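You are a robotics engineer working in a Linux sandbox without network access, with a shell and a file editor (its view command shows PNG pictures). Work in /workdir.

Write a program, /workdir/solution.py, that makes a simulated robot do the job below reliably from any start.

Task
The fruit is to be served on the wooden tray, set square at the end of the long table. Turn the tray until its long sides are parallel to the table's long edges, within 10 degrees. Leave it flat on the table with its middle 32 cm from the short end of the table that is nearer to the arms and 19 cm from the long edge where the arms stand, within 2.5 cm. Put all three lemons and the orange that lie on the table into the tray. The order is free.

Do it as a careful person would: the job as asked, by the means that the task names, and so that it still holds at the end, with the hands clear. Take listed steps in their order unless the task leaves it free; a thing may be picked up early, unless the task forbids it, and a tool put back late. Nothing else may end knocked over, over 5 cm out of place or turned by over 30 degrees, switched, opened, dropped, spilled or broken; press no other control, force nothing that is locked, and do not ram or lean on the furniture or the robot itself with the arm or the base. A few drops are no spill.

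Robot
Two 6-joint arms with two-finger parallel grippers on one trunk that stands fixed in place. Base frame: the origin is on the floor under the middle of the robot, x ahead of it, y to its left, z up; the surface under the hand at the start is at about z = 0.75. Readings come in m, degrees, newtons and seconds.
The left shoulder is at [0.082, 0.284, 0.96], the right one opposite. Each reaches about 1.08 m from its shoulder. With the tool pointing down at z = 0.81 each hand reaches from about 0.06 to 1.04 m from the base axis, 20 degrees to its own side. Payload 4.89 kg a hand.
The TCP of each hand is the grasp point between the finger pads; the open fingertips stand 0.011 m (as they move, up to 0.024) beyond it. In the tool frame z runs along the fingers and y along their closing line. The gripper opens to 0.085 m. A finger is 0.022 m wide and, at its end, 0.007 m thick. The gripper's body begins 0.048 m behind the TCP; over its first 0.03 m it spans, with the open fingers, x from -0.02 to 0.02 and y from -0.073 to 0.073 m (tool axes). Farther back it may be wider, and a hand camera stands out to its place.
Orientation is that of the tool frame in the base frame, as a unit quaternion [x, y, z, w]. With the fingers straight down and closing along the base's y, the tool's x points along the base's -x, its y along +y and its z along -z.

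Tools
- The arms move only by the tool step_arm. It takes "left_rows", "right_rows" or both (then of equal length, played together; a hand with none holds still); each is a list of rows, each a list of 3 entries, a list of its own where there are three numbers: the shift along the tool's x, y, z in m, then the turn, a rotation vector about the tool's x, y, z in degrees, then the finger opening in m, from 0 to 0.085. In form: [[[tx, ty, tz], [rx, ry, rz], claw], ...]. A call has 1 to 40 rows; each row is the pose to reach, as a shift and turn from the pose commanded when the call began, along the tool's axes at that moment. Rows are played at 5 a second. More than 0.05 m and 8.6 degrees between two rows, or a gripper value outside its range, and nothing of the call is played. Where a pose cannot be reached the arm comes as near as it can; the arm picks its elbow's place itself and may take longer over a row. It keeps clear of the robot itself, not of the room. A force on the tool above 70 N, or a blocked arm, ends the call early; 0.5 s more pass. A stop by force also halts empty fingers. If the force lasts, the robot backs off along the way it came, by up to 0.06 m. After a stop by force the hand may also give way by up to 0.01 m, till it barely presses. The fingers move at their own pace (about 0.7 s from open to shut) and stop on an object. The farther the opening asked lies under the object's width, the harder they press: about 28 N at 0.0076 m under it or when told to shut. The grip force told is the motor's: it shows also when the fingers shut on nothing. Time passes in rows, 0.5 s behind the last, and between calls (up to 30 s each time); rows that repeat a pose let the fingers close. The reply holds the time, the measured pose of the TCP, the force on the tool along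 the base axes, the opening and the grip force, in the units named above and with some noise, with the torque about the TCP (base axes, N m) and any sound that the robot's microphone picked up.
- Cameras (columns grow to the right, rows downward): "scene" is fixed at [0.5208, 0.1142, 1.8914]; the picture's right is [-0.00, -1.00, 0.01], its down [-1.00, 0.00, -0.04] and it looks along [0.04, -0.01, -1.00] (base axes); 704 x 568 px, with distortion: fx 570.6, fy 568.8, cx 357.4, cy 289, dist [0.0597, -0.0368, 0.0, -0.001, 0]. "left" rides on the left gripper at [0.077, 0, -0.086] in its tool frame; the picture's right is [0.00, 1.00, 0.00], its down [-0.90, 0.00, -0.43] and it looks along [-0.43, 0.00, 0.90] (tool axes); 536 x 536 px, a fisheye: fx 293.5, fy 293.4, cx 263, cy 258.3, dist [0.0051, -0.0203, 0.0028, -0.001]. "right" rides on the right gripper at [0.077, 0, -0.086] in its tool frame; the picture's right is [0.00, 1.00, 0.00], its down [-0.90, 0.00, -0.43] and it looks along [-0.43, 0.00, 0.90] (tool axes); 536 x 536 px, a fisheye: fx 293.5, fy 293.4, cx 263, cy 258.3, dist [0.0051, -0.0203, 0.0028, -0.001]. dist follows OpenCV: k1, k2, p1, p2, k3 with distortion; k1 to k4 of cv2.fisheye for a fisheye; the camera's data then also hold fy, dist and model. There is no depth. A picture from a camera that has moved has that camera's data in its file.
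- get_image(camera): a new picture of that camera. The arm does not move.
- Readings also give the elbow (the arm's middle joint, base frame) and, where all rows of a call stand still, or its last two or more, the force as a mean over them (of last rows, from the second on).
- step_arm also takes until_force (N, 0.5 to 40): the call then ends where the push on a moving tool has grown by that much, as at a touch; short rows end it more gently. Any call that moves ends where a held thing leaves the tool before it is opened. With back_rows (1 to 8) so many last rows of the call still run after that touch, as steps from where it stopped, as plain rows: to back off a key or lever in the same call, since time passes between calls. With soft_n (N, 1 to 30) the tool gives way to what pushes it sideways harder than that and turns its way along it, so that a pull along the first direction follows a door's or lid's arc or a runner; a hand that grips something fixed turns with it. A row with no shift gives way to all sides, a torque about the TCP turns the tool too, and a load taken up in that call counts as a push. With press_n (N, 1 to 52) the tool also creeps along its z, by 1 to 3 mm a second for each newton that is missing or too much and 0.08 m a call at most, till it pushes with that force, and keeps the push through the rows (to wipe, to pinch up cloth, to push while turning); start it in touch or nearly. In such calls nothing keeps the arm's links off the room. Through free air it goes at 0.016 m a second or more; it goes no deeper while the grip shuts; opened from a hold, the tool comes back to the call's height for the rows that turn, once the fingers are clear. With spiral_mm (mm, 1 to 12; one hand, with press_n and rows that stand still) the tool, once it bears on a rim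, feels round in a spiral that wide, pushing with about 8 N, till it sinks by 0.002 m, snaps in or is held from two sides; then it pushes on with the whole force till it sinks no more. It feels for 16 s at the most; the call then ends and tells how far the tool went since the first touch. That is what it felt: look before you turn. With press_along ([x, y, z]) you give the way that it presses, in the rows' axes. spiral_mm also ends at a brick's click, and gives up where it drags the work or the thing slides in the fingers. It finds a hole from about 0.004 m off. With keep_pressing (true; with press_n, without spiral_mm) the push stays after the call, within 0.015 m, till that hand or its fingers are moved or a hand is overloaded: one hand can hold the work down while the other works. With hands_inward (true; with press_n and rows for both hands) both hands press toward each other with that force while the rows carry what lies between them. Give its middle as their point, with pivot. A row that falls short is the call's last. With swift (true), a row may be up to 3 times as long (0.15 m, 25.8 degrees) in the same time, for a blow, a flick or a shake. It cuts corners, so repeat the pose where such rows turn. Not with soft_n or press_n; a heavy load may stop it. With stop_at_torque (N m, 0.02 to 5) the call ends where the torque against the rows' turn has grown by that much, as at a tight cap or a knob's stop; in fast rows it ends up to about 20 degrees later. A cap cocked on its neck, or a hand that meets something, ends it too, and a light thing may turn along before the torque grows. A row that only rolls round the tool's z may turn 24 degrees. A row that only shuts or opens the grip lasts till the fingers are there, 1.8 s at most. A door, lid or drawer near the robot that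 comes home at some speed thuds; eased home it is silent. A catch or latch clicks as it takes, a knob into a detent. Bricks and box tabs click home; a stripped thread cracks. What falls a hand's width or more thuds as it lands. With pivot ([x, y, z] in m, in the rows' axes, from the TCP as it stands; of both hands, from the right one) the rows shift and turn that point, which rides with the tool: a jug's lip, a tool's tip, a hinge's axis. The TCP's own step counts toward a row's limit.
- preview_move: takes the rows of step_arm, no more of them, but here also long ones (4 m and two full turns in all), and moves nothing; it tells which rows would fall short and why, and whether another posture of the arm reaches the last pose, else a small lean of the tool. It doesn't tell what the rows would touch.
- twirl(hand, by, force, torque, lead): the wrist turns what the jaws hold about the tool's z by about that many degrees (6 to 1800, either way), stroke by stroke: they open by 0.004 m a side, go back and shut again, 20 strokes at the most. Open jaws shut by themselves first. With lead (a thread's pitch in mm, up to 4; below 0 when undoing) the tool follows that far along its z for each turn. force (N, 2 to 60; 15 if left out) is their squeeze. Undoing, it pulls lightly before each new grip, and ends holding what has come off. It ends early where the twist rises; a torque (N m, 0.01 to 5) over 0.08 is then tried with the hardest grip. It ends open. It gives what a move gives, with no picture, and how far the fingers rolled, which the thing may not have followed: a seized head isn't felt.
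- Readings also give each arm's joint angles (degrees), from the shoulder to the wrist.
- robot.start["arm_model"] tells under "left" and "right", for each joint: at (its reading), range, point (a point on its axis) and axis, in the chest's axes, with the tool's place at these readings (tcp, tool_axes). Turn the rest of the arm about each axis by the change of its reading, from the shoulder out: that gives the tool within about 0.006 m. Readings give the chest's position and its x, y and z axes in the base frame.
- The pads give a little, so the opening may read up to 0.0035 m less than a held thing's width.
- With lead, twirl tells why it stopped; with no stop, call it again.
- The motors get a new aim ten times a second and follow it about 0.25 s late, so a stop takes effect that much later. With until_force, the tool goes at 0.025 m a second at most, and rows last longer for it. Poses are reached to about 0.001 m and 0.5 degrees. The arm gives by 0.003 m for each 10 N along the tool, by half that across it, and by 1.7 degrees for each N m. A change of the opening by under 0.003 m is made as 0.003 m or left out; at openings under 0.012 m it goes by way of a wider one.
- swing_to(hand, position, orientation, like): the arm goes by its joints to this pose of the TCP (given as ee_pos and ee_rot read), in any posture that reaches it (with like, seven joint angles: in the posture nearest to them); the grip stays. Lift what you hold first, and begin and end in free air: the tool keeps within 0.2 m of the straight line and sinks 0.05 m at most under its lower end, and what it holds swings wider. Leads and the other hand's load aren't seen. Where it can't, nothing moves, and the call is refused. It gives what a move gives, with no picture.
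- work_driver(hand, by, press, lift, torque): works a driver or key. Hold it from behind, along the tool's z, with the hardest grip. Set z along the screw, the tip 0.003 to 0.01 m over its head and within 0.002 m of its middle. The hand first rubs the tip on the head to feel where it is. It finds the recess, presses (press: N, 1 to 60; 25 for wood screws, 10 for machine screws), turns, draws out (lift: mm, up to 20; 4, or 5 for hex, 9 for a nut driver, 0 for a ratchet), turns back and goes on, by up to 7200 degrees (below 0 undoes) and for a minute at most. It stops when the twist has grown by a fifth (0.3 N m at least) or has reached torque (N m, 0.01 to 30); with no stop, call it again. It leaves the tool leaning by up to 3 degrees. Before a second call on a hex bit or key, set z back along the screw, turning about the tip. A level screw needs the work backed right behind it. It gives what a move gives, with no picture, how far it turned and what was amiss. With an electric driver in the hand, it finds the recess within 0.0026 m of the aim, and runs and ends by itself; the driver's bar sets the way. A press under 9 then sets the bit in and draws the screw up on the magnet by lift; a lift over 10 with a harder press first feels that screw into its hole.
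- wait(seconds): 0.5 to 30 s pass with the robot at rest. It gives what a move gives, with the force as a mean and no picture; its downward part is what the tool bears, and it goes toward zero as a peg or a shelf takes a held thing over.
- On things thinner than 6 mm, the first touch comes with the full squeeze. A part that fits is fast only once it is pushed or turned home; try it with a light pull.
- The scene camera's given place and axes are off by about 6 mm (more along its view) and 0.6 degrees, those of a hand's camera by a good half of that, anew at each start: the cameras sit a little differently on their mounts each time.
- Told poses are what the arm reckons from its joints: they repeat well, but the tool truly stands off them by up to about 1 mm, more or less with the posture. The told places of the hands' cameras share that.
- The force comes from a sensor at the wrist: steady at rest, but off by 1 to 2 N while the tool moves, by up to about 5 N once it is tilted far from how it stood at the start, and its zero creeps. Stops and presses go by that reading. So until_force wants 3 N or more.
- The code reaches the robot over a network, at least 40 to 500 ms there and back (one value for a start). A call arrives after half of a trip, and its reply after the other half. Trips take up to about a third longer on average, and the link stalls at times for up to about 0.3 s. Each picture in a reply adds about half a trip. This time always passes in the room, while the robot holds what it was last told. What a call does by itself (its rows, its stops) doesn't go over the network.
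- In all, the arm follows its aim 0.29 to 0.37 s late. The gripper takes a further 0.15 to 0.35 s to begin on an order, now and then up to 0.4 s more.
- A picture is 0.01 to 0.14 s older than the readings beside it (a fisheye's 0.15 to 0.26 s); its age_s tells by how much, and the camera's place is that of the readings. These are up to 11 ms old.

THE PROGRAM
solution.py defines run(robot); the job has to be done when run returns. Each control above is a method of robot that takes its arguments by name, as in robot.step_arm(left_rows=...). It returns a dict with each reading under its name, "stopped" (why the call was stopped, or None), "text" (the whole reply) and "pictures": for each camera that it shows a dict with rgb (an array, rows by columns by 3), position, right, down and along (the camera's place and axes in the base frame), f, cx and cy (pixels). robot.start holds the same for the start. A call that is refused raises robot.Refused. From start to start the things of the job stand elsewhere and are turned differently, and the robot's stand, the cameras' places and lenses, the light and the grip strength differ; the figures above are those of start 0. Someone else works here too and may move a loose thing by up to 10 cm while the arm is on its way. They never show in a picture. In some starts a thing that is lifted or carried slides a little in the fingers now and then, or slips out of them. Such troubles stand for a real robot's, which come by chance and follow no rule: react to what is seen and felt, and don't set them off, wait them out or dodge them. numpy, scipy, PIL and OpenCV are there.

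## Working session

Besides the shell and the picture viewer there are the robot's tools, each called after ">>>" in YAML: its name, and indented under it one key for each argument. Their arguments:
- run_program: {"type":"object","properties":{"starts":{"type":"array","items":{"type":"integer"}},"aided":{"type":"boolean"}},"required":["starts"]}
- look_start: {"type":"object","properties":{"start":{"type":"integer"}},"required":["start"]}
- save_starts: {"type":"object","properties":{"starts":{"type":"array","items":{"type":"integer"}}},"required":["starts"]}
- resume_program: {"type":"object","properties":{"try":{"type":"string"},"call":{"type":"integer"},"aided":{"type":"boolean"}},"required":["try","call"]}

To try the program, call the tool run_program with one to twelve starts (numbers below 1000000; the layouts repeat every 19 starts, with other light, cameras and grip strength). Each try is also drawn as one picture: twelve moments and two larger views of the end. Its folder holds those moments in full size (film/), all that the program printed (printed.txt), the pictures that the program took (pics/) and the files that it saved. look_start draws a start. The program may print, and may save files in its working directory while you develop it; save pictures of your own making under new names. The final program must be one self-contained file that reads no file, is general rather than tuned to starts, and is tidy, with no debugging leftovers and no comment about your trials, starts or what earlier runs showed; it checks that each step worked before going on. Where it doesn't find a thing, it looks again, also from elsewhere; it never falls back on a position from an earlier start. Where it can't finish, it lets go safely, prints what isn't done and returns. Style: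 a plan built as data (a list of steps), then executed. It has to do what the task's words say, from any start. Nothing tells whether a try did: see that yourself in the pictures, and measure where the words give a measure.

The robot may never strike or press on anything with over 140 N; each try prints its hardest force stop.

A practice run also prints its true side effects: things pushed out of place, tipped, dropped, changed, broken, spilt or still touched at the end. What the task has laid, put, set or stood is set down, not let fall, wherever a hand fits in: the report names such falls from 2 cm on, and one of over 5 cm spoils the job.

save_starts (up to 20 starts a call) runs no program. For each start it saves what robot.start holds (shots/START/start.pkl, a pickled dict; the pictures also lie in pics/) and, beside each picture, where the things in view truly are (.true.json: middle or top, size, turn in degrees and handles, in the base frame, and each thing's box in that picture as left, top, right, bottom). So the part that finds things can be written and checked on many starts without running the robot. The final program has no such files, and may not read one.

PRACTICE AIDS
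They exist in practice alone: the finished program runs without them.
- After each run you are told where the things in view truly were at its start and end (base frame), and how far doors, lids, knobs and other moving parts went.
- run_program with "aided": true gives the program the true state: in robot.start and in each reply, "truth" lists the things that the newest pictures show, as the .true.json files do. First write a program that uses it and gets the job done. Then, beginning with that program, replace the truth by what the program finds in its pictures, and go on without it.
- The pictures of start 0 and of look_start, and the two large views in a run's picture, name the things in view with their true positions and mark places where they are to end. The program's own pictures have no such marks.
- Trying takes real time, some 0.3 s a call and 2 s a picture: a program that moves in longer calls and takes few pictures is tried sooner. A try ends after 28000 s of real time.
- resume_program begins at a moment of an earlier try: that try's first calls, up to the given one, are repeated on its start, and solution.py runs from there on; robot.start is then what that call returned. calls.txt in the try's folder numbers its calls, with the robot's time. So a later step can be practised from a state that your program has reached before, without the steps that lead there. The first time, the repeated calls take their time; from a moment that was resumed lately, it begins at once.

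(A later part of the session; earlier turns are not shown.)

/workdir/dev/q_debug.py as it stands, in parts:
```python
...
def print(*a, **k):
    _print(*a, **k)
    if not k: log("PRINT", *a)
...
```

>>> run_program:
  starts: [112,113,114,115,116,117,118,119,120,121,122,123]

```text
start 112: the program ran to its end; ended at 305 s after 126 calls; force stops 0; side effects: none; picture: runs/022_start112/film.png
truly, at the start (base frame, m): wooden tray middle [0.687, 0.31, 0.783], turned -107.0 degrees; table end top [0.64, 0.15, 0.75], turned -90.0 degrees; lemon middle [0.766, -0.266, 0.775], turned -50.0 degrees; tray top [0.687, 0.31, 0.761], turned -107.0 degrees; lemon middle [0.658, -0.084, 0.776], turned 103.0 degrees; lemon middle [0.57, -0.284, 0.778], turned -90.0 degrees; orange middle [0.847, -0.139, 0.784], turned -123.0 degrees; tied ruscus bunch middle [0.892, -0.246, 1.038], turned -90.0 degrees; sketched canvas middle [0.731, -0.517, 0.891], turned -94.0 degrees; glass vase middle [0.861, -0.263, 0.842], turned -90.0 degrees; table easel middle [0.724, -0.512, 0.855], turned -94.0 degrees; easel back leg middle [0.766, -0.515, 0.85], turned to 26.0 degrees (shut 0.0, open 26.0); linen placemat middle [0.675, -0.552, 0.751], its own corners [[0.561, -0.393, 0.751], [0.563, -0.713, 0.751], [0.789, -0.711, 0.751], [0.787, -0.391, 0.751]], 100% lying open; half burnt candle middle [0.885, -0.572, 0.892], turned -70.0 degrees; half burnt candle middle [0.875, 0.043, 0.803], turned -70.0 degrees
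truly, at the end (base frame, m): wooden tray middle [0.67, 0.224, 0.781], turned -94.0 degrees; table end top [0.64, 0.15, 0.75], turned -90.0 degrees; lemon middle [0.739, 0.29, 0.784], turned -70.0 degrees; tray top [0.67, 0.224, 0.759], turned -94.0 degrees; lemon middle [0.611, 0.304, 0.785], turned 119.0 degrees; lemon middle [0.668, 0.175, 0.787], turned -110.0 degrees; orange middle [0.72, 0.085, 0.793], turned -113.0 degrees; sketched canvas middle [0.731, -0.517, 0.891], turned -94.0 degrees; table easel middle [0.724, -0.512, 0.855], turned -94.0 degrees; paper slip middle [0.592, -0.672, 0.755], its own corners [[0.586, -0.652, 0.756], [0.586, -0.691, 0.755], [0.599, -0.691, 0.755], [0.599, -0.652, 0.756]], 100% lying open; flat paint brush middle [0.616, -0.682, 0.76], turned 97.0 degrees; easel back leg middle [0.766, -0.515, 0.85], turned to 26.0 degrees (shut 0.0, open 26.0); ball pen middle [0.605, -0.68, 0.76], turned -82.0 degrees; glass palette middle [0.621, -0.666, 0.753], turned -88.0 degrees; linen placemat middle [0.675, -0.552, 0.751], its own corners [[0.561, -0.393, 0.751], [0.563, -0.713, 0.751], [0.789, -0.711, 0.751], [0.787, -0.391, 0.751]], 100% lying open; workshop card middle [0.669, -0.653, 0.751], its own corners [[0.578, -0.591, 0.751], [0.575, -0.711, 0.751], [0.76, -0.714, 0.751], [0.763, -0.594, 0.751]], 100% lying open
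truly, parts that move: easel back leg turns from 0 (shut) to 26 (open) degrees: 26 at the start, 14.5 to 26 on the way, 26 at the end; wing nut turns from -180 (shut) to 0 (open) degrees: -0 at the start, -0 to -0 on the way, -0 at the end; easel back leg turns from 0 (shut) to 26 (open) degrees: 14.5 at the start, 14.5 to 14.5 on the way, 14.5 at the end; easel back leg turns from 0 (shut) to 26 (open) degrees: 26 at the start, 26 to 26 on the way, 26 at the end
The tray is set and the fruit is served.

start 113: the program ran to its end; ended at 304 s after 122 calls; force stops 0; side effects: none; picture: runs/022_start113/film.png
truly, at the start (base frame, m): wooden tray middle [0.737, 0.36, 0.783], turned -107.0 degrees; table end top [0.69, 0.2, 0.75], turned -90.0 degrees; lemon middle [0.816, -0.216, 0.775], turned -50.0 degrees; tray top [0.737, 0.36, 0.761], turned -107.0 degrees; lemon middle [0.669, -0.073, 0.776], turned 29.0 degrees; lemon middle [0.62, -0.234, 0.778], turned -90.0 degrees; orange middle [0.897, -0.089, 0.784], turned -123.0 degrees; sketched canvas middle [0.781, -0.467, 0.891], turned -94.0 degrees; table easel middle [0.774, -0.462, 0.855], turned -94.0 degrees; easel back leg middle [0.816, -0.465, 0.85], turned to 26.0 degrees (shut 0.0, open 26.0); tied ruscus bunch middle [0.942, -0.196, 1.038], turned -90.0 degrees; glass vase middle [0.911, -0.213, 0.842], turned -90.0 degrees; linen placemat middle [0.725, -0.502, 0.751], its own corners [[0.611, -0.343, 0.751], [0.613, -0.663, 0.751], [0.839, -0.661, 0.751], [0.837, -0.341, 0.751]], 100% lying open; half burnt candle middle [0.935, -0.522, 0.892], turned -70.0 degrees; glass candle holder middle [0.935, -0.522, 0.81], turned -90.0 degrees; workshop card middle [0.719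, -0.603, 0.751], its own corners [[0.628, -0.541, 0.751], [0.625, -0.661, 0.751], [0.81, -0.664, 0.751], [0.813, -0.544, 0.751]], 100% lying open
truly, at the end (base frame, m): wooden tray middle [0.72, 0.274, 0.781], turned -94.0 degrees; table end top [0.69, 0.2, 0.75], turned -90.0 degrees; lemon middle [0.782, 0.281, 0.784], turned -30.0 degrees; tray top [0.72, 0.274, 0.759], turned -94.0 degrees; lemon middle [0.665, 0.355, 0.785], turned 23.0 degrees; lemon middle [0.654, 0.201, 0.787], turned -110.0 degrees; orange middle [0.77, 0.137, 0.793], turned -138.0 degrees; sketched canvas middle [0.781, -0.467, 0.891], turned -94.0 degrees; paper slip middle [0.642, -0.622, 0.755], its own corners [[0.636, -0.602, 0.756], [0.636, -0.641, 0.755], [0.649, -0.641, 0.755], [0.649, -0.602, 0.756]], 100% lying open; ball pen middle [0.655, -0.63, 0.76], turned -82.0 degrees; flat paint brush middle [0.666, -0.632, 0.76], turned 97.0 degrees; table easel middle [0.774, -0.462, 0.855], turned -94.0 degrees; glass palette middle [0.671, -0.616, 0.753], turned -88.0 degrees
truly, parts that move: easel back leg turns from 0 (shut) to 26 (open) degrees: 26 at the start, 14.5 to 26 on the way, 14.5 at the end; wing nut turns from -180 (shut) to 0 (open) degrees: -0 at the start, -0 to -0 on the way, -0 at the end; easel back leg turns from 0 (shut) to 26 (open) degrees: 14.5 at the start, 14.5 to 14.5 on the way, 14.5 at the end; easel back leg turns from 0 (shut) to 26 (open) degrees: 26 at the start, 26 to 26 on the way, 26 at the end
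The tray is set and the fruit is served.

start 114: the program ran to its end; ended at 296 s after 124 calls; force stops 0; side effects: none; picture: runs/022_start114/film.png
truly, at the start (base frame, m): wooden tray middle [0.737, 0.36, 0.783], turned -107.0 degrees; table end top [0.69, 0.2, 0.75], turned -90.0 degrees; lemon middle [0.816, -0.216, 0.775], turned -50.0 degrees; tray top [0.737, 0.36, 0.761], turned -107.0 degrees; lemon middle [0.652, -0.036, 0.776], turned 176.0 degrees; lemon middle [0.62, -0.234, 0.778], turned -90.0 degrees; orange middle [0.897, -0.089, 0.784], turned -123.0 degrees; sketched canvas middle [0.781, -0.467, 0.891], turned -94.0 degrees; table easel middle [0.774, -0.462, 0.855], turned -94.0 degrees; tied ruscus bunch middle [0.942, -0.196, 1.038], turned -90.0 degrees; glass vase middle [0.911, -0.213, 0.842], turned -90.0 degrees; easel back leg middle [0.816, -0.465, 0.85], turned to 26.0 degrees (shut 0.0, open 26.0); linen placemat middle [0.725, -0.502, 0.751], its own corners [[0.611, -0.343, 0.751], [0.613, -0.663, 0.751], [0.839, -0.661, 0.751], [0.837, -0.341, 0.751]], 100% lying open
truly, at the end (base frame, m): wooden tray middle [0.72, 0.274, 0.781], turned -94.0 degrees; table end top [0.69, 0.2, 0.75], turned -90.0 degrees; lemon middle [0.777, 0.165, 0.784], turned -4.0 degrees; tray top [0.72, 0.274, 0.759], turned -94.0 degrees; lemon middle [0.66, 0.353, 0.785], turned -180.0 degrees; lemon middle [0.654, 0.201, 0.787], turned -109.0 degrees; orange middle [0.782, 0.318, 0.793], turned -133.0 degrees; sketched canvas middle [0.781, -0.467, 0.891], turned -94.0 degrees; paper slip middle [0.642, -0.622, 0.755], its own corners [[0.636, -0.602, 0.756], [0.636, -0.641, 0.755], [0.649, -0.641, 0.755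], [0.649, -0.602, 0.756]], 100% lying open; ball pen middle [0.655, -0.63, 0.76], turned -82.0 degrees; flat paint brush middle [0.666, -0.632, 0.76], turned 97.0 degrees; glass palette middle [0.671, -0.616, 0.753], turned -88.0 degrees; table easel middle [0.774, -0.462, 0.855], turned -94.0 degrees; linen placemat middle [0.725, -0.502, 0.751], its own corners [[0.611, -0.343, 0.751], [0.613, -0.663, 0.751], [0.839, -0.661, 0.751], [0.837, -0.341, 0.751]], 100% lying open
truly, parts that move: easel back leg turns from 0 (shut) to 26 (open) degrees: 26 at the start, 14.5 to 26 on the way, 14.5 at the end; wing nut turns from -180 (shut) to 0 (open) degrees: -0 at the start, -0 to -0 on the way, -0 at the end; easel back leg turns from 0 (shut) to 26 (open) degrees: 26 at the start, 26 to 26 on the way, 26 at the end; easel back leg turns from 0 (shut) to 26 (open) degrees: 14.5 at the start, 14.5 to 14.5 on the way, 14.5 at the end
The tray is set and the fruit is served.

start 115: the program ran to its end; ended at 302 s after 122 calls; force stops 0; side effects: none; picture: runs/022_start115/film.png
truly, at the start (base frame, m): wooden tray middle [0.787, 0.31, 0.783], turned -107.0 degrees; table end top [0.74, 0.15, 0.75], turned -90.0 degrees; lemon middle [0.866, -0.266, 0.775], turned -50.0 degrees; tray top [0.787, 0.31, 0.761], turned -107.0 degrees; lemon middle [0.629, -0.122, 0.776], turned -146.0 degrees; lemon middle [0.67, -0.284, 0.778], turned -90.0 degrees; orange middle [0.947, -0.139, 0.784], turned -123.0 degrees; sketched canvas middle [0.831, -0.517, 0.891], turned -94.0 degrees; table easel middle [0.824, -0.512, 0.855], turned -94.0 degrees; half burnt candle middle [0.975, 0.043, 0.803], turned -70.0 degrees; candle glass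 middle [0.976, 0.041, 0.818], turned -90.0 degrees; tied ruscus bunch middle [0.992, -0.246, 1.038], turned -90.0 degrees; easel back leg middle [0.866, -0.515, 0.85], turned to 26.0 degrees (shut 0.0, open 26.0)
truly, at the end (base frame, m): wooden tray middle [0.77, 0.223, 0.781], turned -94.0 degrees; table end top [0.74, 0.15, 0.75], turned -90.0 degrees; lemon middle [0.832, 0.232, 0.785], turned -26.0 degrees; tray top [0.77, 0.223, 0.759], turned -94.0 degrees; lemon middle [0.715, 0.299, 0.785], turned -157.0 degrees; lemon middle [0.706, 0.149, 0.787], turned -116.0 degrees; orange middle [0.819, 0.113, 0.793], turned -72.0 degrees
truly, parts that move: easel back leg turns from 0 (shut) to 26 (open) degrees: 26 at the start, 14.5 to 26 on the way, 14.5 at the end; wing nut turns from -180 (shut) to 0 (open) degrees: -0 at the start, -0 to -0 on the way, -0 at the end; easel back leg turns from 0 (shut) to 26 (open) degrees: 14.5 at the start, 14.5 to 14.5 on the way, 14.5 at the end; easel back leg turns from 0 (shut) to 26 (open) degrees: 26 at the start, 26 to 26 on the way, 26 at the end
The tray is set and the fruit is served.

start 116: the program ran to its end; ended at 301 s after 126 calls; force stops 0; side effects: none; picture: runs/022_start116/film.png
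truly, at the start (base frame, m): wooden tray middle [0.787, 0.26, 0.783], turned -107.0 degrees; table end top [0.74, 0.1, 0.75], turned -90.0 degrees; lemon middle [0.866, -0.316, 0.775], turned -50.0 degrees; tray top [0.787, 0.26, 0.761], turned -107.0 degrees; lemon middle [0.752, -0.123, 0.776], turned 81.0 degrees; lemon middle [0.642, -0.186, 0.778], turned -170.0 degrees; orange middle [0.947, -0.189, 0.784], turned -123.0 degrees; sketched canvas middle [0.831, -0.567, 0.891], turned -94.0 degrees; tied ruscus bunch middle [0.992, -0.296, 1.038], turned -90.0 degrees; table easel middle [0.824, -0.562, 0.855], turned -94.0 degrees; easel back leg middle [0.866, -0.565, 0.85], turned to 26.0 degrees (shut 0.0, open 26.0); glass vase middle [0.961, -0.313, 0.842], turned -90.0 degrees; linen placemat middle [0.775, -0.602, 0.751], its own corners [[0.661, -0.443, 0.751], [0.663, -0.763, 0.751], [0.889, -0.761, 0.751], [0.887, -0.441, 0.751]], 100% lying open
truly, at the end (base frame, m): wooden tray middle [0.77, 0.174, 0.781], turned -94.0 degrees; table end top [0.74, 0.1, 0.75], turned -90.0 degrees; lemon middle [0.822, 0.032, 0.784], turned -49.0 degrees; tray top [0.77, 0.174, 0.759], turned -94.0 degrees; lemon middle [0.769, 0.132, 0.785], turned 70.0 degrees; lemon middle [0.715, 0.253, 0.787], turned 179.0 degrees; orange middle [0.837, 0.244, 0.793], turned -78.0 degrees
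truly, parts that move: easel back leg turns from 0 (shut) to 26 (open) degrees: 26 at the start, 14.5 to 26 on the way, 14.5 at the end; wing nut turns from -180 (shut) to 0 (open) degrees: -0 at the start, -0 to -0 on the way, -0 at the end; easel back leg turns from 0 (shut) to 26 (open) degrees: 14.5 at the start, 14.5 to 14.5 on the way, 14.5 at the end; easel back leg turns from 0 (shut) to 26 (open) degrees: 26 at the start, 26 to 26 on the way, 26 at the end
The tray is set and the fruit is served.

start 117: the program ran to its end; ended at 290 s after 123 calls; force stops 0; side effects: none; picture: runs/022_start117/film.png
truly, at the start (base frame, m): wooden tray middle [0.737, 0.26, 0.783], turned -107.0 degrees; table end top [0.69, 0.1, 0.75], turned -90.0 degrees; lemon middle [0.816, -0.316, 0.775], turned -50.0 degrees; tray top [0.737, 0.26, 0.761], turned -107.0 degrees; lemon middle [0.693, -0.149, 0.776], turned -103.0 degrees; lemon middle [0.62, -0.334, 0.778], turned -90.0 degrees; orange middle [0.897, -0.189, 0.784], turned -123.0 degrees; tied ruscus bunch middle [0.942, -0.296, 1.038], turned -90.0 degrees; sketched canvas middle [0.781, -0.567, 0.891], turned -94.0 degrees; table easel middle [0.774, -0.562, 0.855], turned -94.0 degrees; glass vase middle [0.911, -0.313, 0.842], turned -90.0 degrees; easel back leg middle [0.816, -0.565, 0.85], turned to 26.0 degrees (shut 0.0, open 26.0); half burnt candle middle [0.935, -0.622, 0.892], turned -70.0 degrees; linen placemat middle [0.725, -0.602, 0.751], its own corners [[0.611, -0.443, 0.751], [0.613, -0.763, 0.751], [0.839, -0.761, 0.751], [0.837, -0.441, 0.751]], 100% lying open
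truly, at the end (base frame, m): wooden tray middle [0.719, 0.172, 0.781], turned -94.0 degrees; table end top [0.69, 0.1, 0.75], turned -90.0 degrees; lemon middle [0.774, 0.029, 0.784], turned -45.0 degrees; tray top [0.719, 0.172, 0.759], turned -94.0 degrees; lemon middle [0.662, 0.25, 0.785], turned -113.0 degrees; lemon middle [0.715, 0.124, 0.787], turned -111.0 degrees; orange middle [0.781, 0.242, 0.793], turned -138.0 degrees; sketched canvas middle [0.781, -0.567, 0.891], turned -94.0 degrees; table easel middle [0.774, -0.562, 0.855], turned -94.0 degrees
truly, parts that move: easel back leg turns from 0 (shut) to 26 (open) degrees: 26 at the start, 14.5 to 26 on the way, 14.5 at the end; wing nut turns from -180 (shut) to 0 (open) degrees: -0 at the start, -0 to -0 on the way, -0 at the end; easel back leg turns from 0 (shut) to 26 (open) degrees: 26 at the start, 26 to 26 on the way, 26 at the end; easel back leg turns from 0 (shut) to 26 (open) degrees: 14.5 at the start, 14.5 to 14.5 on the way, 14.5 at the end
The tray is set and the fruit is served.

start 118: the program ran to its end; ended at 285 s after 127 calls; force stops 0; side effects: none; picture: runs/022_start118/film.png
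truly, at the start (base frame, m): wooden tray middle [0.687, 0.31, 0.783], turned -107.0 degrees; table end top [0.64, 0.15, 0.75], turned -90.0 degrees; lemon middle [0.766, -0.266, 0.775], turned -50.0 degrees; tray top [0.687, 0.31, 0.761], turned -107.0 degrees; lemon middle [0.592, -0.127, 0.776], turned -134.0 degrees; lemon middle [0.57, -0.284, 0.778], turned -90.0 degrees; orange middle [0.847, -0.139, 0.784], turned -123.0 degrees; tied ruscus bunch middle [0.892, -0.246, 1.038], turned -90.0 degrees; glass vase middle [0.861, -0.263, 0.842], turned -90.0 degrees; sketched canvas middle [0.731, -0.517, 0.891], turned -94.0 degrees; table easel middle [0.724, -0.512, 0.855], turned -94.0 degrees; easel back leg middle [0.766, -0.515, 0.85], turned to 26.0 degrees (shut 0.0, open 26.0); half burnt candle middle [0.875, 0.043, 0.803], turned -70.0 degrees; candle glass middle [0.876, 0.041, 0.818], turned -90.0 degrees
truly, at the end (base frame, m): wooden tray middle [0.67, 0.226, 0.781], turned -94.0 degrees; table end top [0.64, 0.15, 0.75], turned -90.0 degrees; lemon middle [0.724, 0.083, 0.784], turned -50.0 degrees; tray top [0.67, 0.226, 0.759], turned -94.0 degrees; lemon middle [0.613, 0.305, 0.785], turned -135.0 degrees; lemon middle [0.667, 0.178, 0.787], turned -106.0 degrees; orange middle [0.731, 0.295, 0.793], turned -123.0 degrees; sketched canvas middle [0.731, -0.517, 0.891], turned -94.0 degrees; table easel middle [0.724, -0.512, 0.855], turned -94.0 degrees; paper slip middle [0.592, -0.672, 0.755], its own corners [[0.586, -0.652, 0.756], [0.586, -0.691, 0.755], [0.599, -0.691, 0.755], [0.599, -0.652, 0.756]], 100% lying open; flat paint brush middle [0.616, -0.682, 0.76], turned 97.0 degrees; ball pen middle [0.605, -0.68, 0.76], turned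 -82.0 degrees; easel back leg middle [0.766, -0.515, 0.85], turned to 26.0 degrees (shut 0.0, open 26.0); glass palette middle [0.621, -0.666, 0.753], turned -88.0 degrees; linen placemat middle [0.675, -0.552, 0.751], its own corners [[0.561, -0.393, 0.751], [0.563, -0.713, 0.751], [0.789, -0.711, 0.751], [0.787, -0.391, 0.751]], 100% lying open; workshop card middle [0.669, -0.653, 0.751], its own corners [[0.578, -0.591, 0.751], [0.575, -0.711, 0.751], [0.76, -0.714, 0.751], [0.763, -0.594, 0.751]], 100% lying open
truly, parts that move: easel back leg turns from 0 (shut) to 26 (open) degrees: 26 at the start, 14.5 to 26 on the way, 26 at the end; wing nut turns from -180 (shut) to 0 (open) degrees: -0 at the start, -0 to -0 on the way, -0 at the end; easel back leg turns from 0 (shut) to 26 (open) degrees: 14.5 at the start, 14.5 to 14.5 on the way, 14.5 at the end; easel back leg turns from 0 (shut) to 26 (open) degrees: 26 at the start, 26 to 26 on the way, 26 at the end
The tray is set and the fruit is served.

start 119: the program ran to its end; ended at 331 s after 124 calls; force stops 0; side effects: none; picture: runs/022_start119/film.png
truly, at the start (base frame, m): wooden tray middle [0.787, 0.31, 0.783], turned -107.0 degrees; table end top [0.74, 0.15, 0.75], turned -90.0 degrees; lemon middle [0.866, -0.266, 0.775], turned -50.0 degrees; tray top [0.787, 0.31, 0.761], turned -107.0 degrees; lemon middle [0.767, -0.148, 0.776], turned 110.0 degrees; lemon middle [0.673, -0.116, 0.778], turned 41.0 degrees; orange middle [0.947, -0.139, 0.784], turned -123.0 degrees; tied ruscus bunch middle [0.992, -0.246, 1.038], turned -90.0 degrees; glass vase middle [0.961, -0.263, 0.842], turned -90.0 degrees; sketched canvas middle [0.831, -0.517, 0.891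], turned -94.0 degrees; table easel middle [0.824, -0.512, 0.855], turned -94.0 degrees
truly, at the end (base frame, m): wooden tray middle [0.769, 0.226, 0.781], turned -94.0 degrees; table end top [0.74, 0.15, 0.75], turned -90.0 degrees; lemon middle [0.829, 0.173, 0.784], turned -43.0 degrees; tray top [0.769, 0.226, 0.759], turned -94.0 degrees; lemon middle [0.703, 0.156, 0.785], turned 121.0 degrees; lemon middle [0.716, 0.306, 0.787], turned 46.0 degrees; orange middle [0.818, 0.087, 0.793], turned -92.0 degrees
truly, parts that move: wing nut turns from -180 (shut) to 0 (open) degrees: -0 at the start, -0 to -0 on the way, -0 at the end; easel back leg turns from 0 (shut) to 26 (open) degrees: 14.5 at the start, 14.5 to 26 on the way, 14.5 at the end; easel back leg turns from 0 (shut) to 26 (open) degrees: 26 at the start, 26 to 26 on the way, 26 at the end; easel back leg turns from 0 (shut) to 26 (open) degrees: 14.5 at the start, 14.5 to 14.5 on the way, 14.5 at the end
The tray is set and the fruit is served.

start 120: the program ran to its end; ended at 296 s after 122 calls; force stops 0; side effects: none; picture: runs/022_start120/film.png
truly, at the start (base frame, m): wooden tray middle [0.737, 0.36, 0.783], turned -107.0 degrees; table end top [0.69, 0.2, 0.75], turned -90.0 degrees; lemon middle [0.816, -0.216, 0.775], turned -50.0 degrees; tray top [0.737, 0.36, 0.761], turned -107.0 degrees; lemon middle [0.667, -0.067, 0.776], turned 98.0 degrees; lemon middle [0.62, -0.234, 0.778], turned -90.0 degrees; orange middle [0.897, -0.089, 0.784], turned -123.0 degrees; tied ruscus bunch middle [0.942, -0.196, 1.038], turned -90.0 degrees; sketched canvas middle [0.781, -0.467, 0.891], turned -94.0 degrees; table easel middle [0.774, -0.462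, 0.855], turned -94.0 degrees; easel back leg middle [0.816, -0.465, 0.85], turned to 26.0 degrees (shut 0.0, open 26.0); glass vase middle [0.911, -0.213, 0.842], turned -90.0 degrees
truly, at the end (base frame, m): wooden tray middle [0.72, 0.273, 0.781], turned -94.0 degrees; table end top [0.69, 0.2, 0.75], turned -90.0 degrees; lemon middle [0.784, 0.282, 0.784], turned -25.0 degrees; tray top [0.72, 0.273, 0.759], turned -94.0 degrees; lemon middle [0.663, 0.352, 0.785], turned 120.0 degrees; lemon middle [0.654, 0.199, 0.787], turned -65.0 degrees; orange middle [0.769, 0.135, 0.793], turned -148.0 degrees; sketched canvas middle [0.781, -0.467, 0.891], turned -94.0 degrees; paper slip middle [0.642, -0.622, 0.755], its own corners [[0.636, -0.602, 0.756], [0.636, -0.641, 0.755], [0.649, -0.641, 0.755], [0.649, -0.602, 0.756]], 100% lying open; ball pen middle [0.655, -0.63, 0.76], turned -82.0 degrees; flat paint brush middle [0.666, -0.632, 0.76], turned 97.0 degrees; table easel middle [0.774, -0.462, 0.855], turned -94.0 degrees; glass palette middle [0.671, -0.616, 0.753], turned -88.0 degrees; linen placemat middle [0.725, -0.502, 0.751], its own corners [[0.611, -0.343, 0.751], [0.613, -0.663, 0.751], [0.839, -0.661, 0.751], [0.837, -0.341, 0.751]], 100% lying open
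truly, parts that move: easel back leg turns from 0 (shut) to 26 (open) degrees: 26 at the start, 14.5 to 26 on the way, 14.5 at the end; wing nut turns from -180 (shut) to 0 (open) degrees: -0 at the start, -0 to -0 on the way, -0 at the end; easel back leg turns from 0 (shut) to 26 (open) degrees: 14.5 at the start, 14.5 to 14.5 on the way, 14.5 at the end; easel back leg turns from 0 (shut) to 26 (open) degrees: 26 at the start, 26 to 26 on the way, 26 at the end
The tray is set and the fruit is served.

start 121: the program ran to its end; ended at 293 s after 128 calls; force stops 0; side effects: none; picture: runs/022_start121/film.png
truly, at the start (base frame, m): wooden tray middle [0.687, 0.36, 0.783], turned -107.0 degrees; table end top [0.64, 0.2, 0.75], turned -90.0 degrees; lemon middle [0.766, -0.216, 0.775], turned -50.0 degrees; tray top [0.687, 0.36, 0.761], turned -107.0 degrees; lemon middle [0.582, -0.037, 0.776], turned 104.0 degrees; lemon middle [0.57, -0.234, 0.778], turned -90.0 degrees; orange middle [0.847, -0.089, 0.784], turned -123.0 degrees; sketched canvas middle [0.731, -0.467, 0.891], turned -94.0 degrees; tied ruscus bunch middle [0.892, -0.196, 1.038], turned -90.0 degrees; table easel middle [0.724, -0.462, 0.855], turned -94.0 degrees; easel back leg middle [0.766, -0.465, 0.85], turned to 26.0 degrees (shut 0.0, open 26.0); half burnt candle middle [0.875, 0.093, 0.803], turned -70.0 degrees; glass vase middle [0.861, -0.213, 0.842], turned -90.0 degrees; candle glass middle [0.876, 0.091, 0.818], turned -90.0 degrees
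truly, at the end (base frame, m): wooden tray middle [0.671, 0.274, 0.781], turned -94.0 degrees; table end top [0.64, 0.2, 0.75], turned -90.0 degrees; lemon middle [0.736, 0.34, 0.784], turned -69.0 degrees; tray top [0.671, 0.274, 0.759], turned -94.0 degrees; lemon middle [0.615, 0.356, 0.785], turned 114.0 degrees; lemon middle [0.669, 0.226, 0.787], turned -105.0 degrees; orange middle [0.599, 0.143, 0.793], turned -98.0 degrees; sketched canvas middle [0.731, -0.467, 0.891], turned -94.0 degrees; paper slip middle [0.592, -0.622, 0.755], its own corners [[0.586, -0.602, 0.756], [0.586, -0.641, 0.755], [0.599, -0.641, 0.755], [0.599, -0.602, 0.756]], 100% lying open; table easel middle [0.724, -0.462, 0.855], turned -94.0 degrees; flat paint brush middle [0.616, -0.632, 0.76], turned 97.0 degrees; ball pen middle [0.605, -0.63, 0.76], turned -82.0 degrees; glass palette middle [0.621, -0.616, 0.753], turned -88.0 degrees; easel back leg middle [0.766, -0.465, 0.85], turned to 26.0 degrees (shut 0.0, open 26.0); linen placemat middle [0.675, -0.502, 0.751], its own corners [[0.561, -0.343, 0.751], [0.563, -0.663, 0.751], [0.789, -0.661, 0.751], [0.787, -0.341, 0.751]], 100% lying open; workshop card middle [0.669, -0.603, 0.751], its own corners [[0.578, -0.541, 0.751], [0.575, -0.661, 0.751], [0.76, -0.664, 0.751], [0.763, -0.544, 0.751]], 100% lying open
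truly, parts that move: easel back leg turns from 0 (shut) to 26 (open) degrees: 26 at the start, 14.5 to 26 on the way, 26 at the end; wing nut turns from -180 (shut) to 0 (open) degrees: -0 at the start, -0 to -0 on the way, -0 at the end; easel back leg turns from 0 (shut) to 26 (open) degrees: 26 at the start, 26 to 26 on the way, 26 at the end; easel back leg turns from 0 (shut) to 26 (open) degrees: 14.5 at the start, 14.5 to 14.5 on the way, 14.5 at the end
The tray is set and the fruit is served.

start 122: the program ran to its end; ended at 301 s after 125 calls; force stops 0; side effects: none; picture: runs/022_start122/film.png
truly, at the start (base frame, m): wooden tray middle [0.687, 0.31, 0.783], turned -107.0 degrees; table end top [0.64, 0.15, 0.75], turned -90.0 degrees; lemon middle [0.766, -0.266, 0.775], turned -50.0 degrees; tray top [0.687, 0.31, 0.761], turned -107.0 degrees; lemon middle [0.618, -0.137, 0.776], turned -163.0 degrees; lemon middle [0.57, -0.284, 0.778], turned -90.0 degrees; orange middle [0.847, -0.139, 0.784], turned -123.0 degrees; tied ruscus bunch middle [0.892, -0.246, 1.038], turned -90.0 degrees; glass vase middle [0.861, -0.263, 0.842], turned -90.0 degrees; sketched canvas middle [0.731, -0.517, 0.891], turned -94.0 degrees; table easel middle [0.724, -0.512, 0.855], turned -94.0 degrees; easel back leg middle [0.766, -0.515, 0.85], turned to 26.0 degrees (shut 0.0, open 26.0)
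truly, at the end (base frame, m): wooden tray middle [0.67, 0.224, 0.781], turned -94.0 degrees; table end top [0.64, 0.15, 0.75], turned -90.0 degrees; lemon middle [0.724, 0.084, 0.784], turned -49.0 degrees; tray top [0.67, 0.224, 0.759], turned -94.0 degrees; lemon middle [0.612, 0.303, 0.785], turned -158.0 degrees; lemon middle [0.668, 0.177, 0.787], turned -100.0 degrees; orange middle [0.734, 0.328, 0.793], turned -112.0 degrees; sketched canvas middle [0.731, -0.517, 0.891], turned -94.0 degrees; table easel middle [0.724, -0.512, 0.855], turned -94.0 degrees; paper slip middle [0.592, -0.672, 0.755], its own corners [[0.586, -0.652, 0.756], [0.586, -0.691, 0.755], [0.599, -0.691, 0.755], [0.599, -0.652, 0.756]], 100% lying open; flat paint brush middle [0.616, -0.682, 0.76], turned 97.0 degrees; ball pen middle [0.605, -0.68, 0.76], turned -82.0 degrees; easel back leg middle [0.766, -0.515, 0.85], turned to 26.0 degrees (shut 0.0, open 26.0); glass palette middle [0.621, -0.666, 0.753], turned -88.0 degrees; linen placemat middle [0.675, -0.552, 0.751], its own corners [[0.561, -0.393, 0.751], [0.563, -0.713, 0.751], [0.789, -0.711, 0.751], [0.787, -0.391, 0.751]], 100% lying open; workshop card middle [0.669, -0.653, 0.751], its own corners [[0.578, -0.591, 0.751], [0.575, -0.711, 0.751], [0.76, -0.714, 0.751], [0.763, -0.594, 0.751]], 100% lying open
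truly, parts that move: easel back leg turns from 0 (shut) to 26 (open) degrees: 26 at the start, 14.5 to 26 on the way, 26 at the end; wing nut turns from -180 (shut) to 0 (open) degrees: -0 at the start, -0 to -0 on the way, -0 at the end; easel back leg turns from 0 (shut) to 26 (open) degrees: 26 at the start, 26 to 26 on the way, 26 at the end; easel back leg turns from 0 (shut) to 26 (open) degrees: 14.5 at the start, 14.5 to 14.5 on the way, 14.5 at the end
The tray is set and the fruit is served.

start 123: the program ran to its end; ended at 290 s after 124 calls; force stops 0; side effects: none; picture: runs/022_start123/film.png
truly, at the start (base frame, m): wooden tray middle [0.737, 0.31, 0.783], turned -107.0 degrees; table end top [0.69, 0.15, 0.75], turned -90.0 degrees; lemon middle [0.816, -0.266, 0.775], turned -50.0 degrees; tray top [0.737, 0.31, 0.761], turned -107.0 degrees; lemon middle [0.585, -0.107, 0.776], turned -40.0 degrees; lemon middle [0.62, -0.284, 0.778], turned -90.0 degrees; orange middle [0.897, -0.139, 0.784], turned -123.0 degrees; tied ruscus bunch middle [0.942, -0.246, 1.038], turned -90.0 degrees; glass vase middle [0.911, -0.263, 0.842], turned -90.0 degrees
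truly, at the end (base frame, m): wooden tray middle [0.72, 0.224, 0.781], turned -93.0 degrees; table end top [0.69, 0.15, 0.75], turned -90.0 degrees; lemon middle [0.775, 0.085, 0.784], turned -48.0 degrees; tray top [0.72, 0.224, 0.759], turned -93.0 degrees; lemon middle [0.668, 0.302, 0.785], turned -45.0 degrees; lemon middle [0.718, 0.178, 0.787], turned -105.0 degrees; orange middle [0.783, 0.3, 0.793], turned -113.0 degrees; sketched canvas middle [0.781, -0.517, 0.891], turned -94.0 degrees; table easel middle [0.774, -0.512, 0.855], turned -94.0 degrees; paper slip middle [0.642, -0.672, 0.755], its own corners [[0.636, -0.652, 0.756], [0.636, -0.691, 0.755], [0.649, -0.691, 0.755], [0.649, -0.652, 0.756]], 100% lying open; flat paint brush middle [0.666, -0.682, 0.76], turned 97.0 degrees; ball pen middle [0.655, -0.68, 0.76], turned -82.0 degrees; glass palette middle [0.671, -0.666, 0.753], turned -88.0 degrees
truly, parts that move: easel back leg turns from 0 (shut) to 26 (open) degrees: 14.5 at the start, 14.5 to 26 on the way, 14.5 at the end; wing nut turns from -180 (shut) to 0 (open) degrees: -0 at the start, -0 to -0 on the way, -0 at the end; easel back leg turns from 0 (shut) to 26 (open) degrees: 14.5 at the start, 14.5 to 14.5 on the way, 14.5 at the end; easel back leg turns from 0 (shut) to 26 (open) degrees: 26 at the start, 26 to 26 on the way, 26 at the end
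The tray is set and the fruit is served.
```

```bash
cd /workdir; python - <<'E'
import numpy as np,cv2,glob
R={112:((.64,.15),(.67,.224,-94),[(.739,.29),(.611,.304),(.668,.175),(.72,.085)]),
113:((.69,.2),(.72,.274,-94),[(.782,.281),(.665,.355),(.654,.201),(.77,.137)]),
114:((.69,.2),(.72,.274,-94),[(.777,.165),(.66,.353),(.654,.201),(.782,.318)]),
115:((.74,.15),(.77,.223,-94),[(.832,.232),(.715,.299),(.706,.149),(.819,.113)]),
116:((.74,.1),(.77,.174,-94),[(.822,.032),(.769,.132),(.715,.253),(.837,.244)]),
117:((.69,.1),(.719,.172,-94),[(.774,.029),(.662,.25),(.715,.124),(.781,.242)]),
118:((.64,.15),(.67,.226,-94),[(.724,.083),(.613,.305),(.667,.178),(.731,.295)]),
119:((.74,.15),(.769,.226,-94),[(.829,.173),(.703,.156),(.716,.306),(.818,.087)]),
120:((.69,.2),(.72,.273,-94),[(.784,.282),(.663,.352),(.654,.199),(.769,.135)]),
121:((.64,.2),(.671,.274,-94),[(.736,.34),(.615,.356),(.669,.226),(.599,.143)]),
122:((.64,.15),(.67,.224,-94),[(.724,.084),(.612,.303),(.668,.177),(.734,.328)]),
123:((.69,.15),(.72,.224,-93),[(.775,.085),(.668,.302),(.718,.178),(.783,.3)])}
for n,(te,t,F) in R.items():
    te=np.array(te);p=np.array(t[:2]);a=np.radians(t[2]+90);c,s=np.cos(a),np.sin(a)
    L=np.abs((np.array(F)-p)@[[c,-s],[s,c]]).max(0)
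    print(n,'to marker %.1f mm, to top-edge reading %.1f mm, off square %d deg, fruit within'%(1e3*np.linalg.norm(p-te-[.02,.09]),1e3*np.linalg.norm(p-te-[.04,.055]),abs(t[2]+90)),L.round(3),'(inner half size 0.139, 0.214)')
ims=[cv2.resize(cv2.imread(sorted(glob.glob(f'runs/022_start{n}/film/*.png'))[-1]),(420,340)) for n in R]
cv2.imwrite('dev/m1.png',np.vstack([np.hstack(ims[i:i+4]) for i in (0,4,8)]))
E
cmp solution.py runs/022_start123/solution.py && echo "file is the one that ran"; python -m pyflakes solution.py 2>/dev/null
```

```text
112 to marker 18.9 mm, to top-edge reading 21.5 mm, off square 4 deg, fruit within [0.064 0.135] (inner half size 0.139, 0.214)
113 to marker 18.9 mm, to top-edge reading 21.5 mm, off square 4 deg, fruit within [0.061 0.133] (inner half size 0.139, 0.214)
114 to marker 18.9 mm, to top-edge reading 21.5 mm, off square 4 deg, fruit within [0.065 0.105] (inner half size 0.139, 0.214)
115 to marker 19.7 mm, to top-edge reading 20.6 mm, off square 4 deg, fruit within [0.061 0.106] (inner half size 0.139, 0.214)
116 to marker 18.9 mm, to top-edge reading 21.5 mm, off square 4 deg, fruit within [0.062 0.138] (inner half size 0.139, 0.214)
117 to marker 20.1 mm, to top-edge reading 20.2 mm, off square 4 deg, fruit within [0.065 0.139] (inner half size 0.139, 0.214)
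118 to marker 17.2 mm, to top-edge reading 23.3 mm, off square 4 deg, fruit within [0.064 0.139] (inner half size 0.139, 0.214)
119 to marker 16.6 mm, to top-edge reading 23.7 mm, off square 4 deg, fruit within [0.064 0.135] (inner half size 0.139, 0.214)
120 to marker 19.7 mm, to top-edge reading 20.6 mm, off square 4 deg, fruit within [0.063 0.134] (inner half size 0.139, 0.214)
121 to marker 19.4 mm, to top-edge reading 21.0 mm, off square 4 deg, fruit within [0.063 0.136] (inner half size 0.139, 0.214)
122 to marker 18.9 mm, to top-edge reading 21.5 mm, off square 4 deg, fruit within [0.064 0.136] (inner half size 0.139, 0.214)
123 to marker 18.9 mm, to top-edge reading 21.5 mm, off square 3 deg, fruit within [0.062 0.136] (inner half size 0.139, 0.214)
file is the one that ran
```

View /workdir/dev/m1.png

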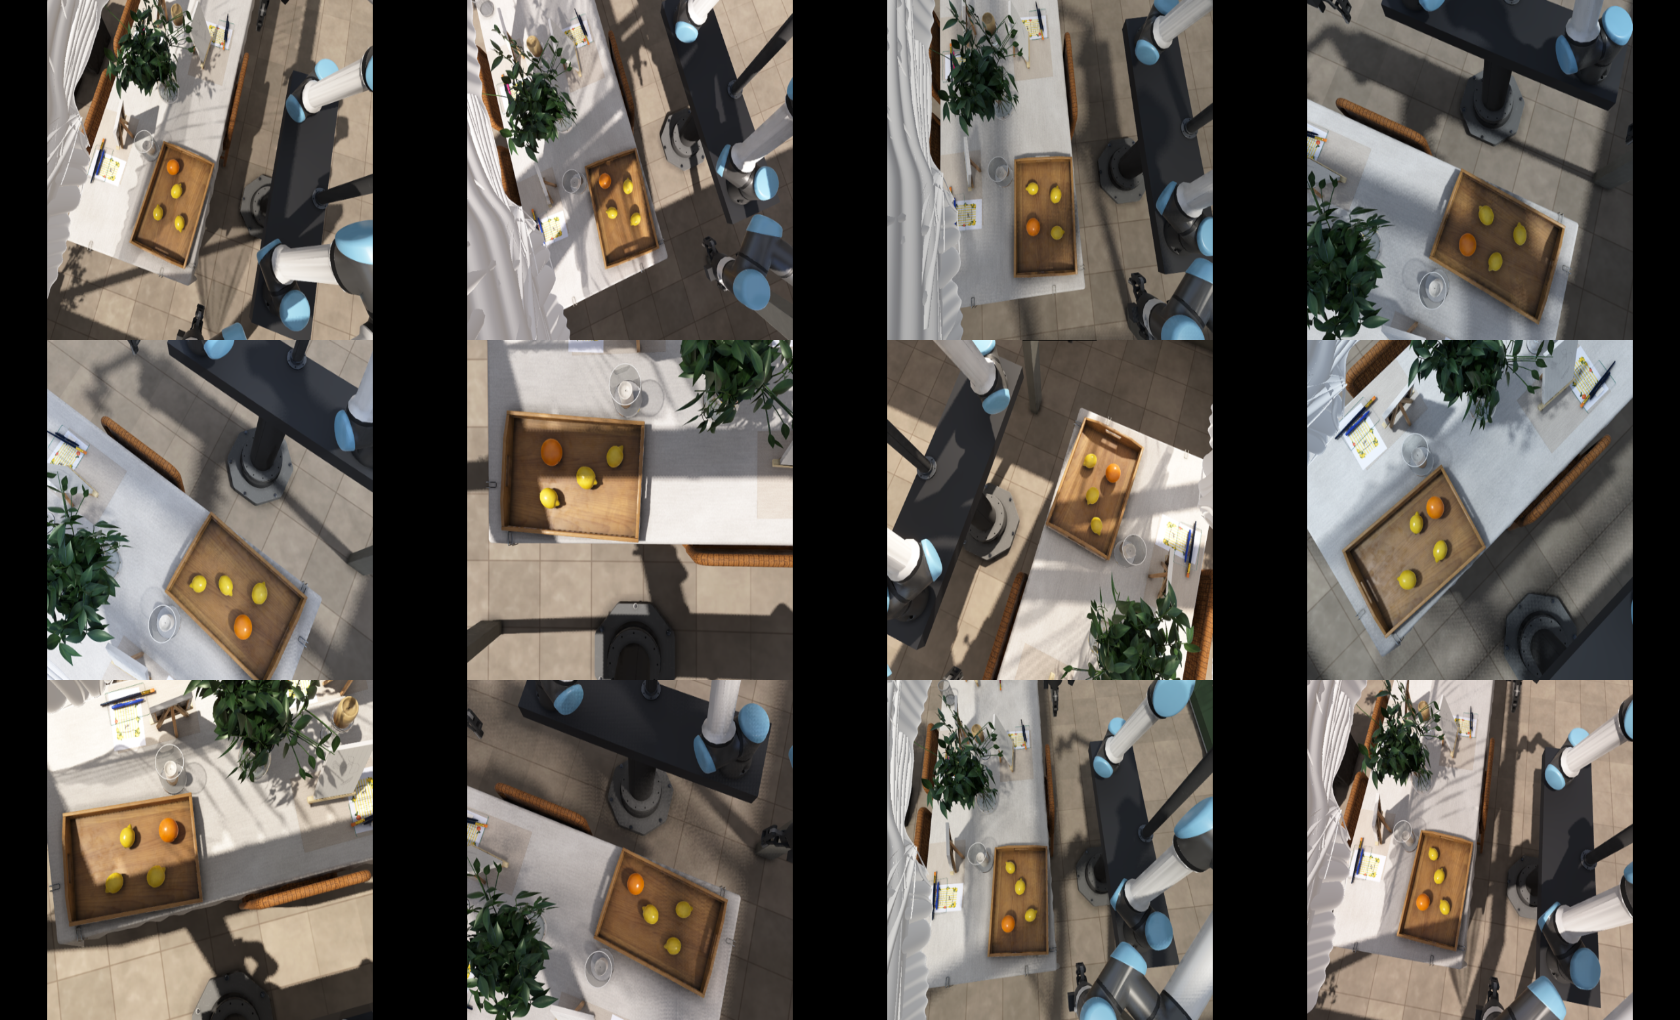

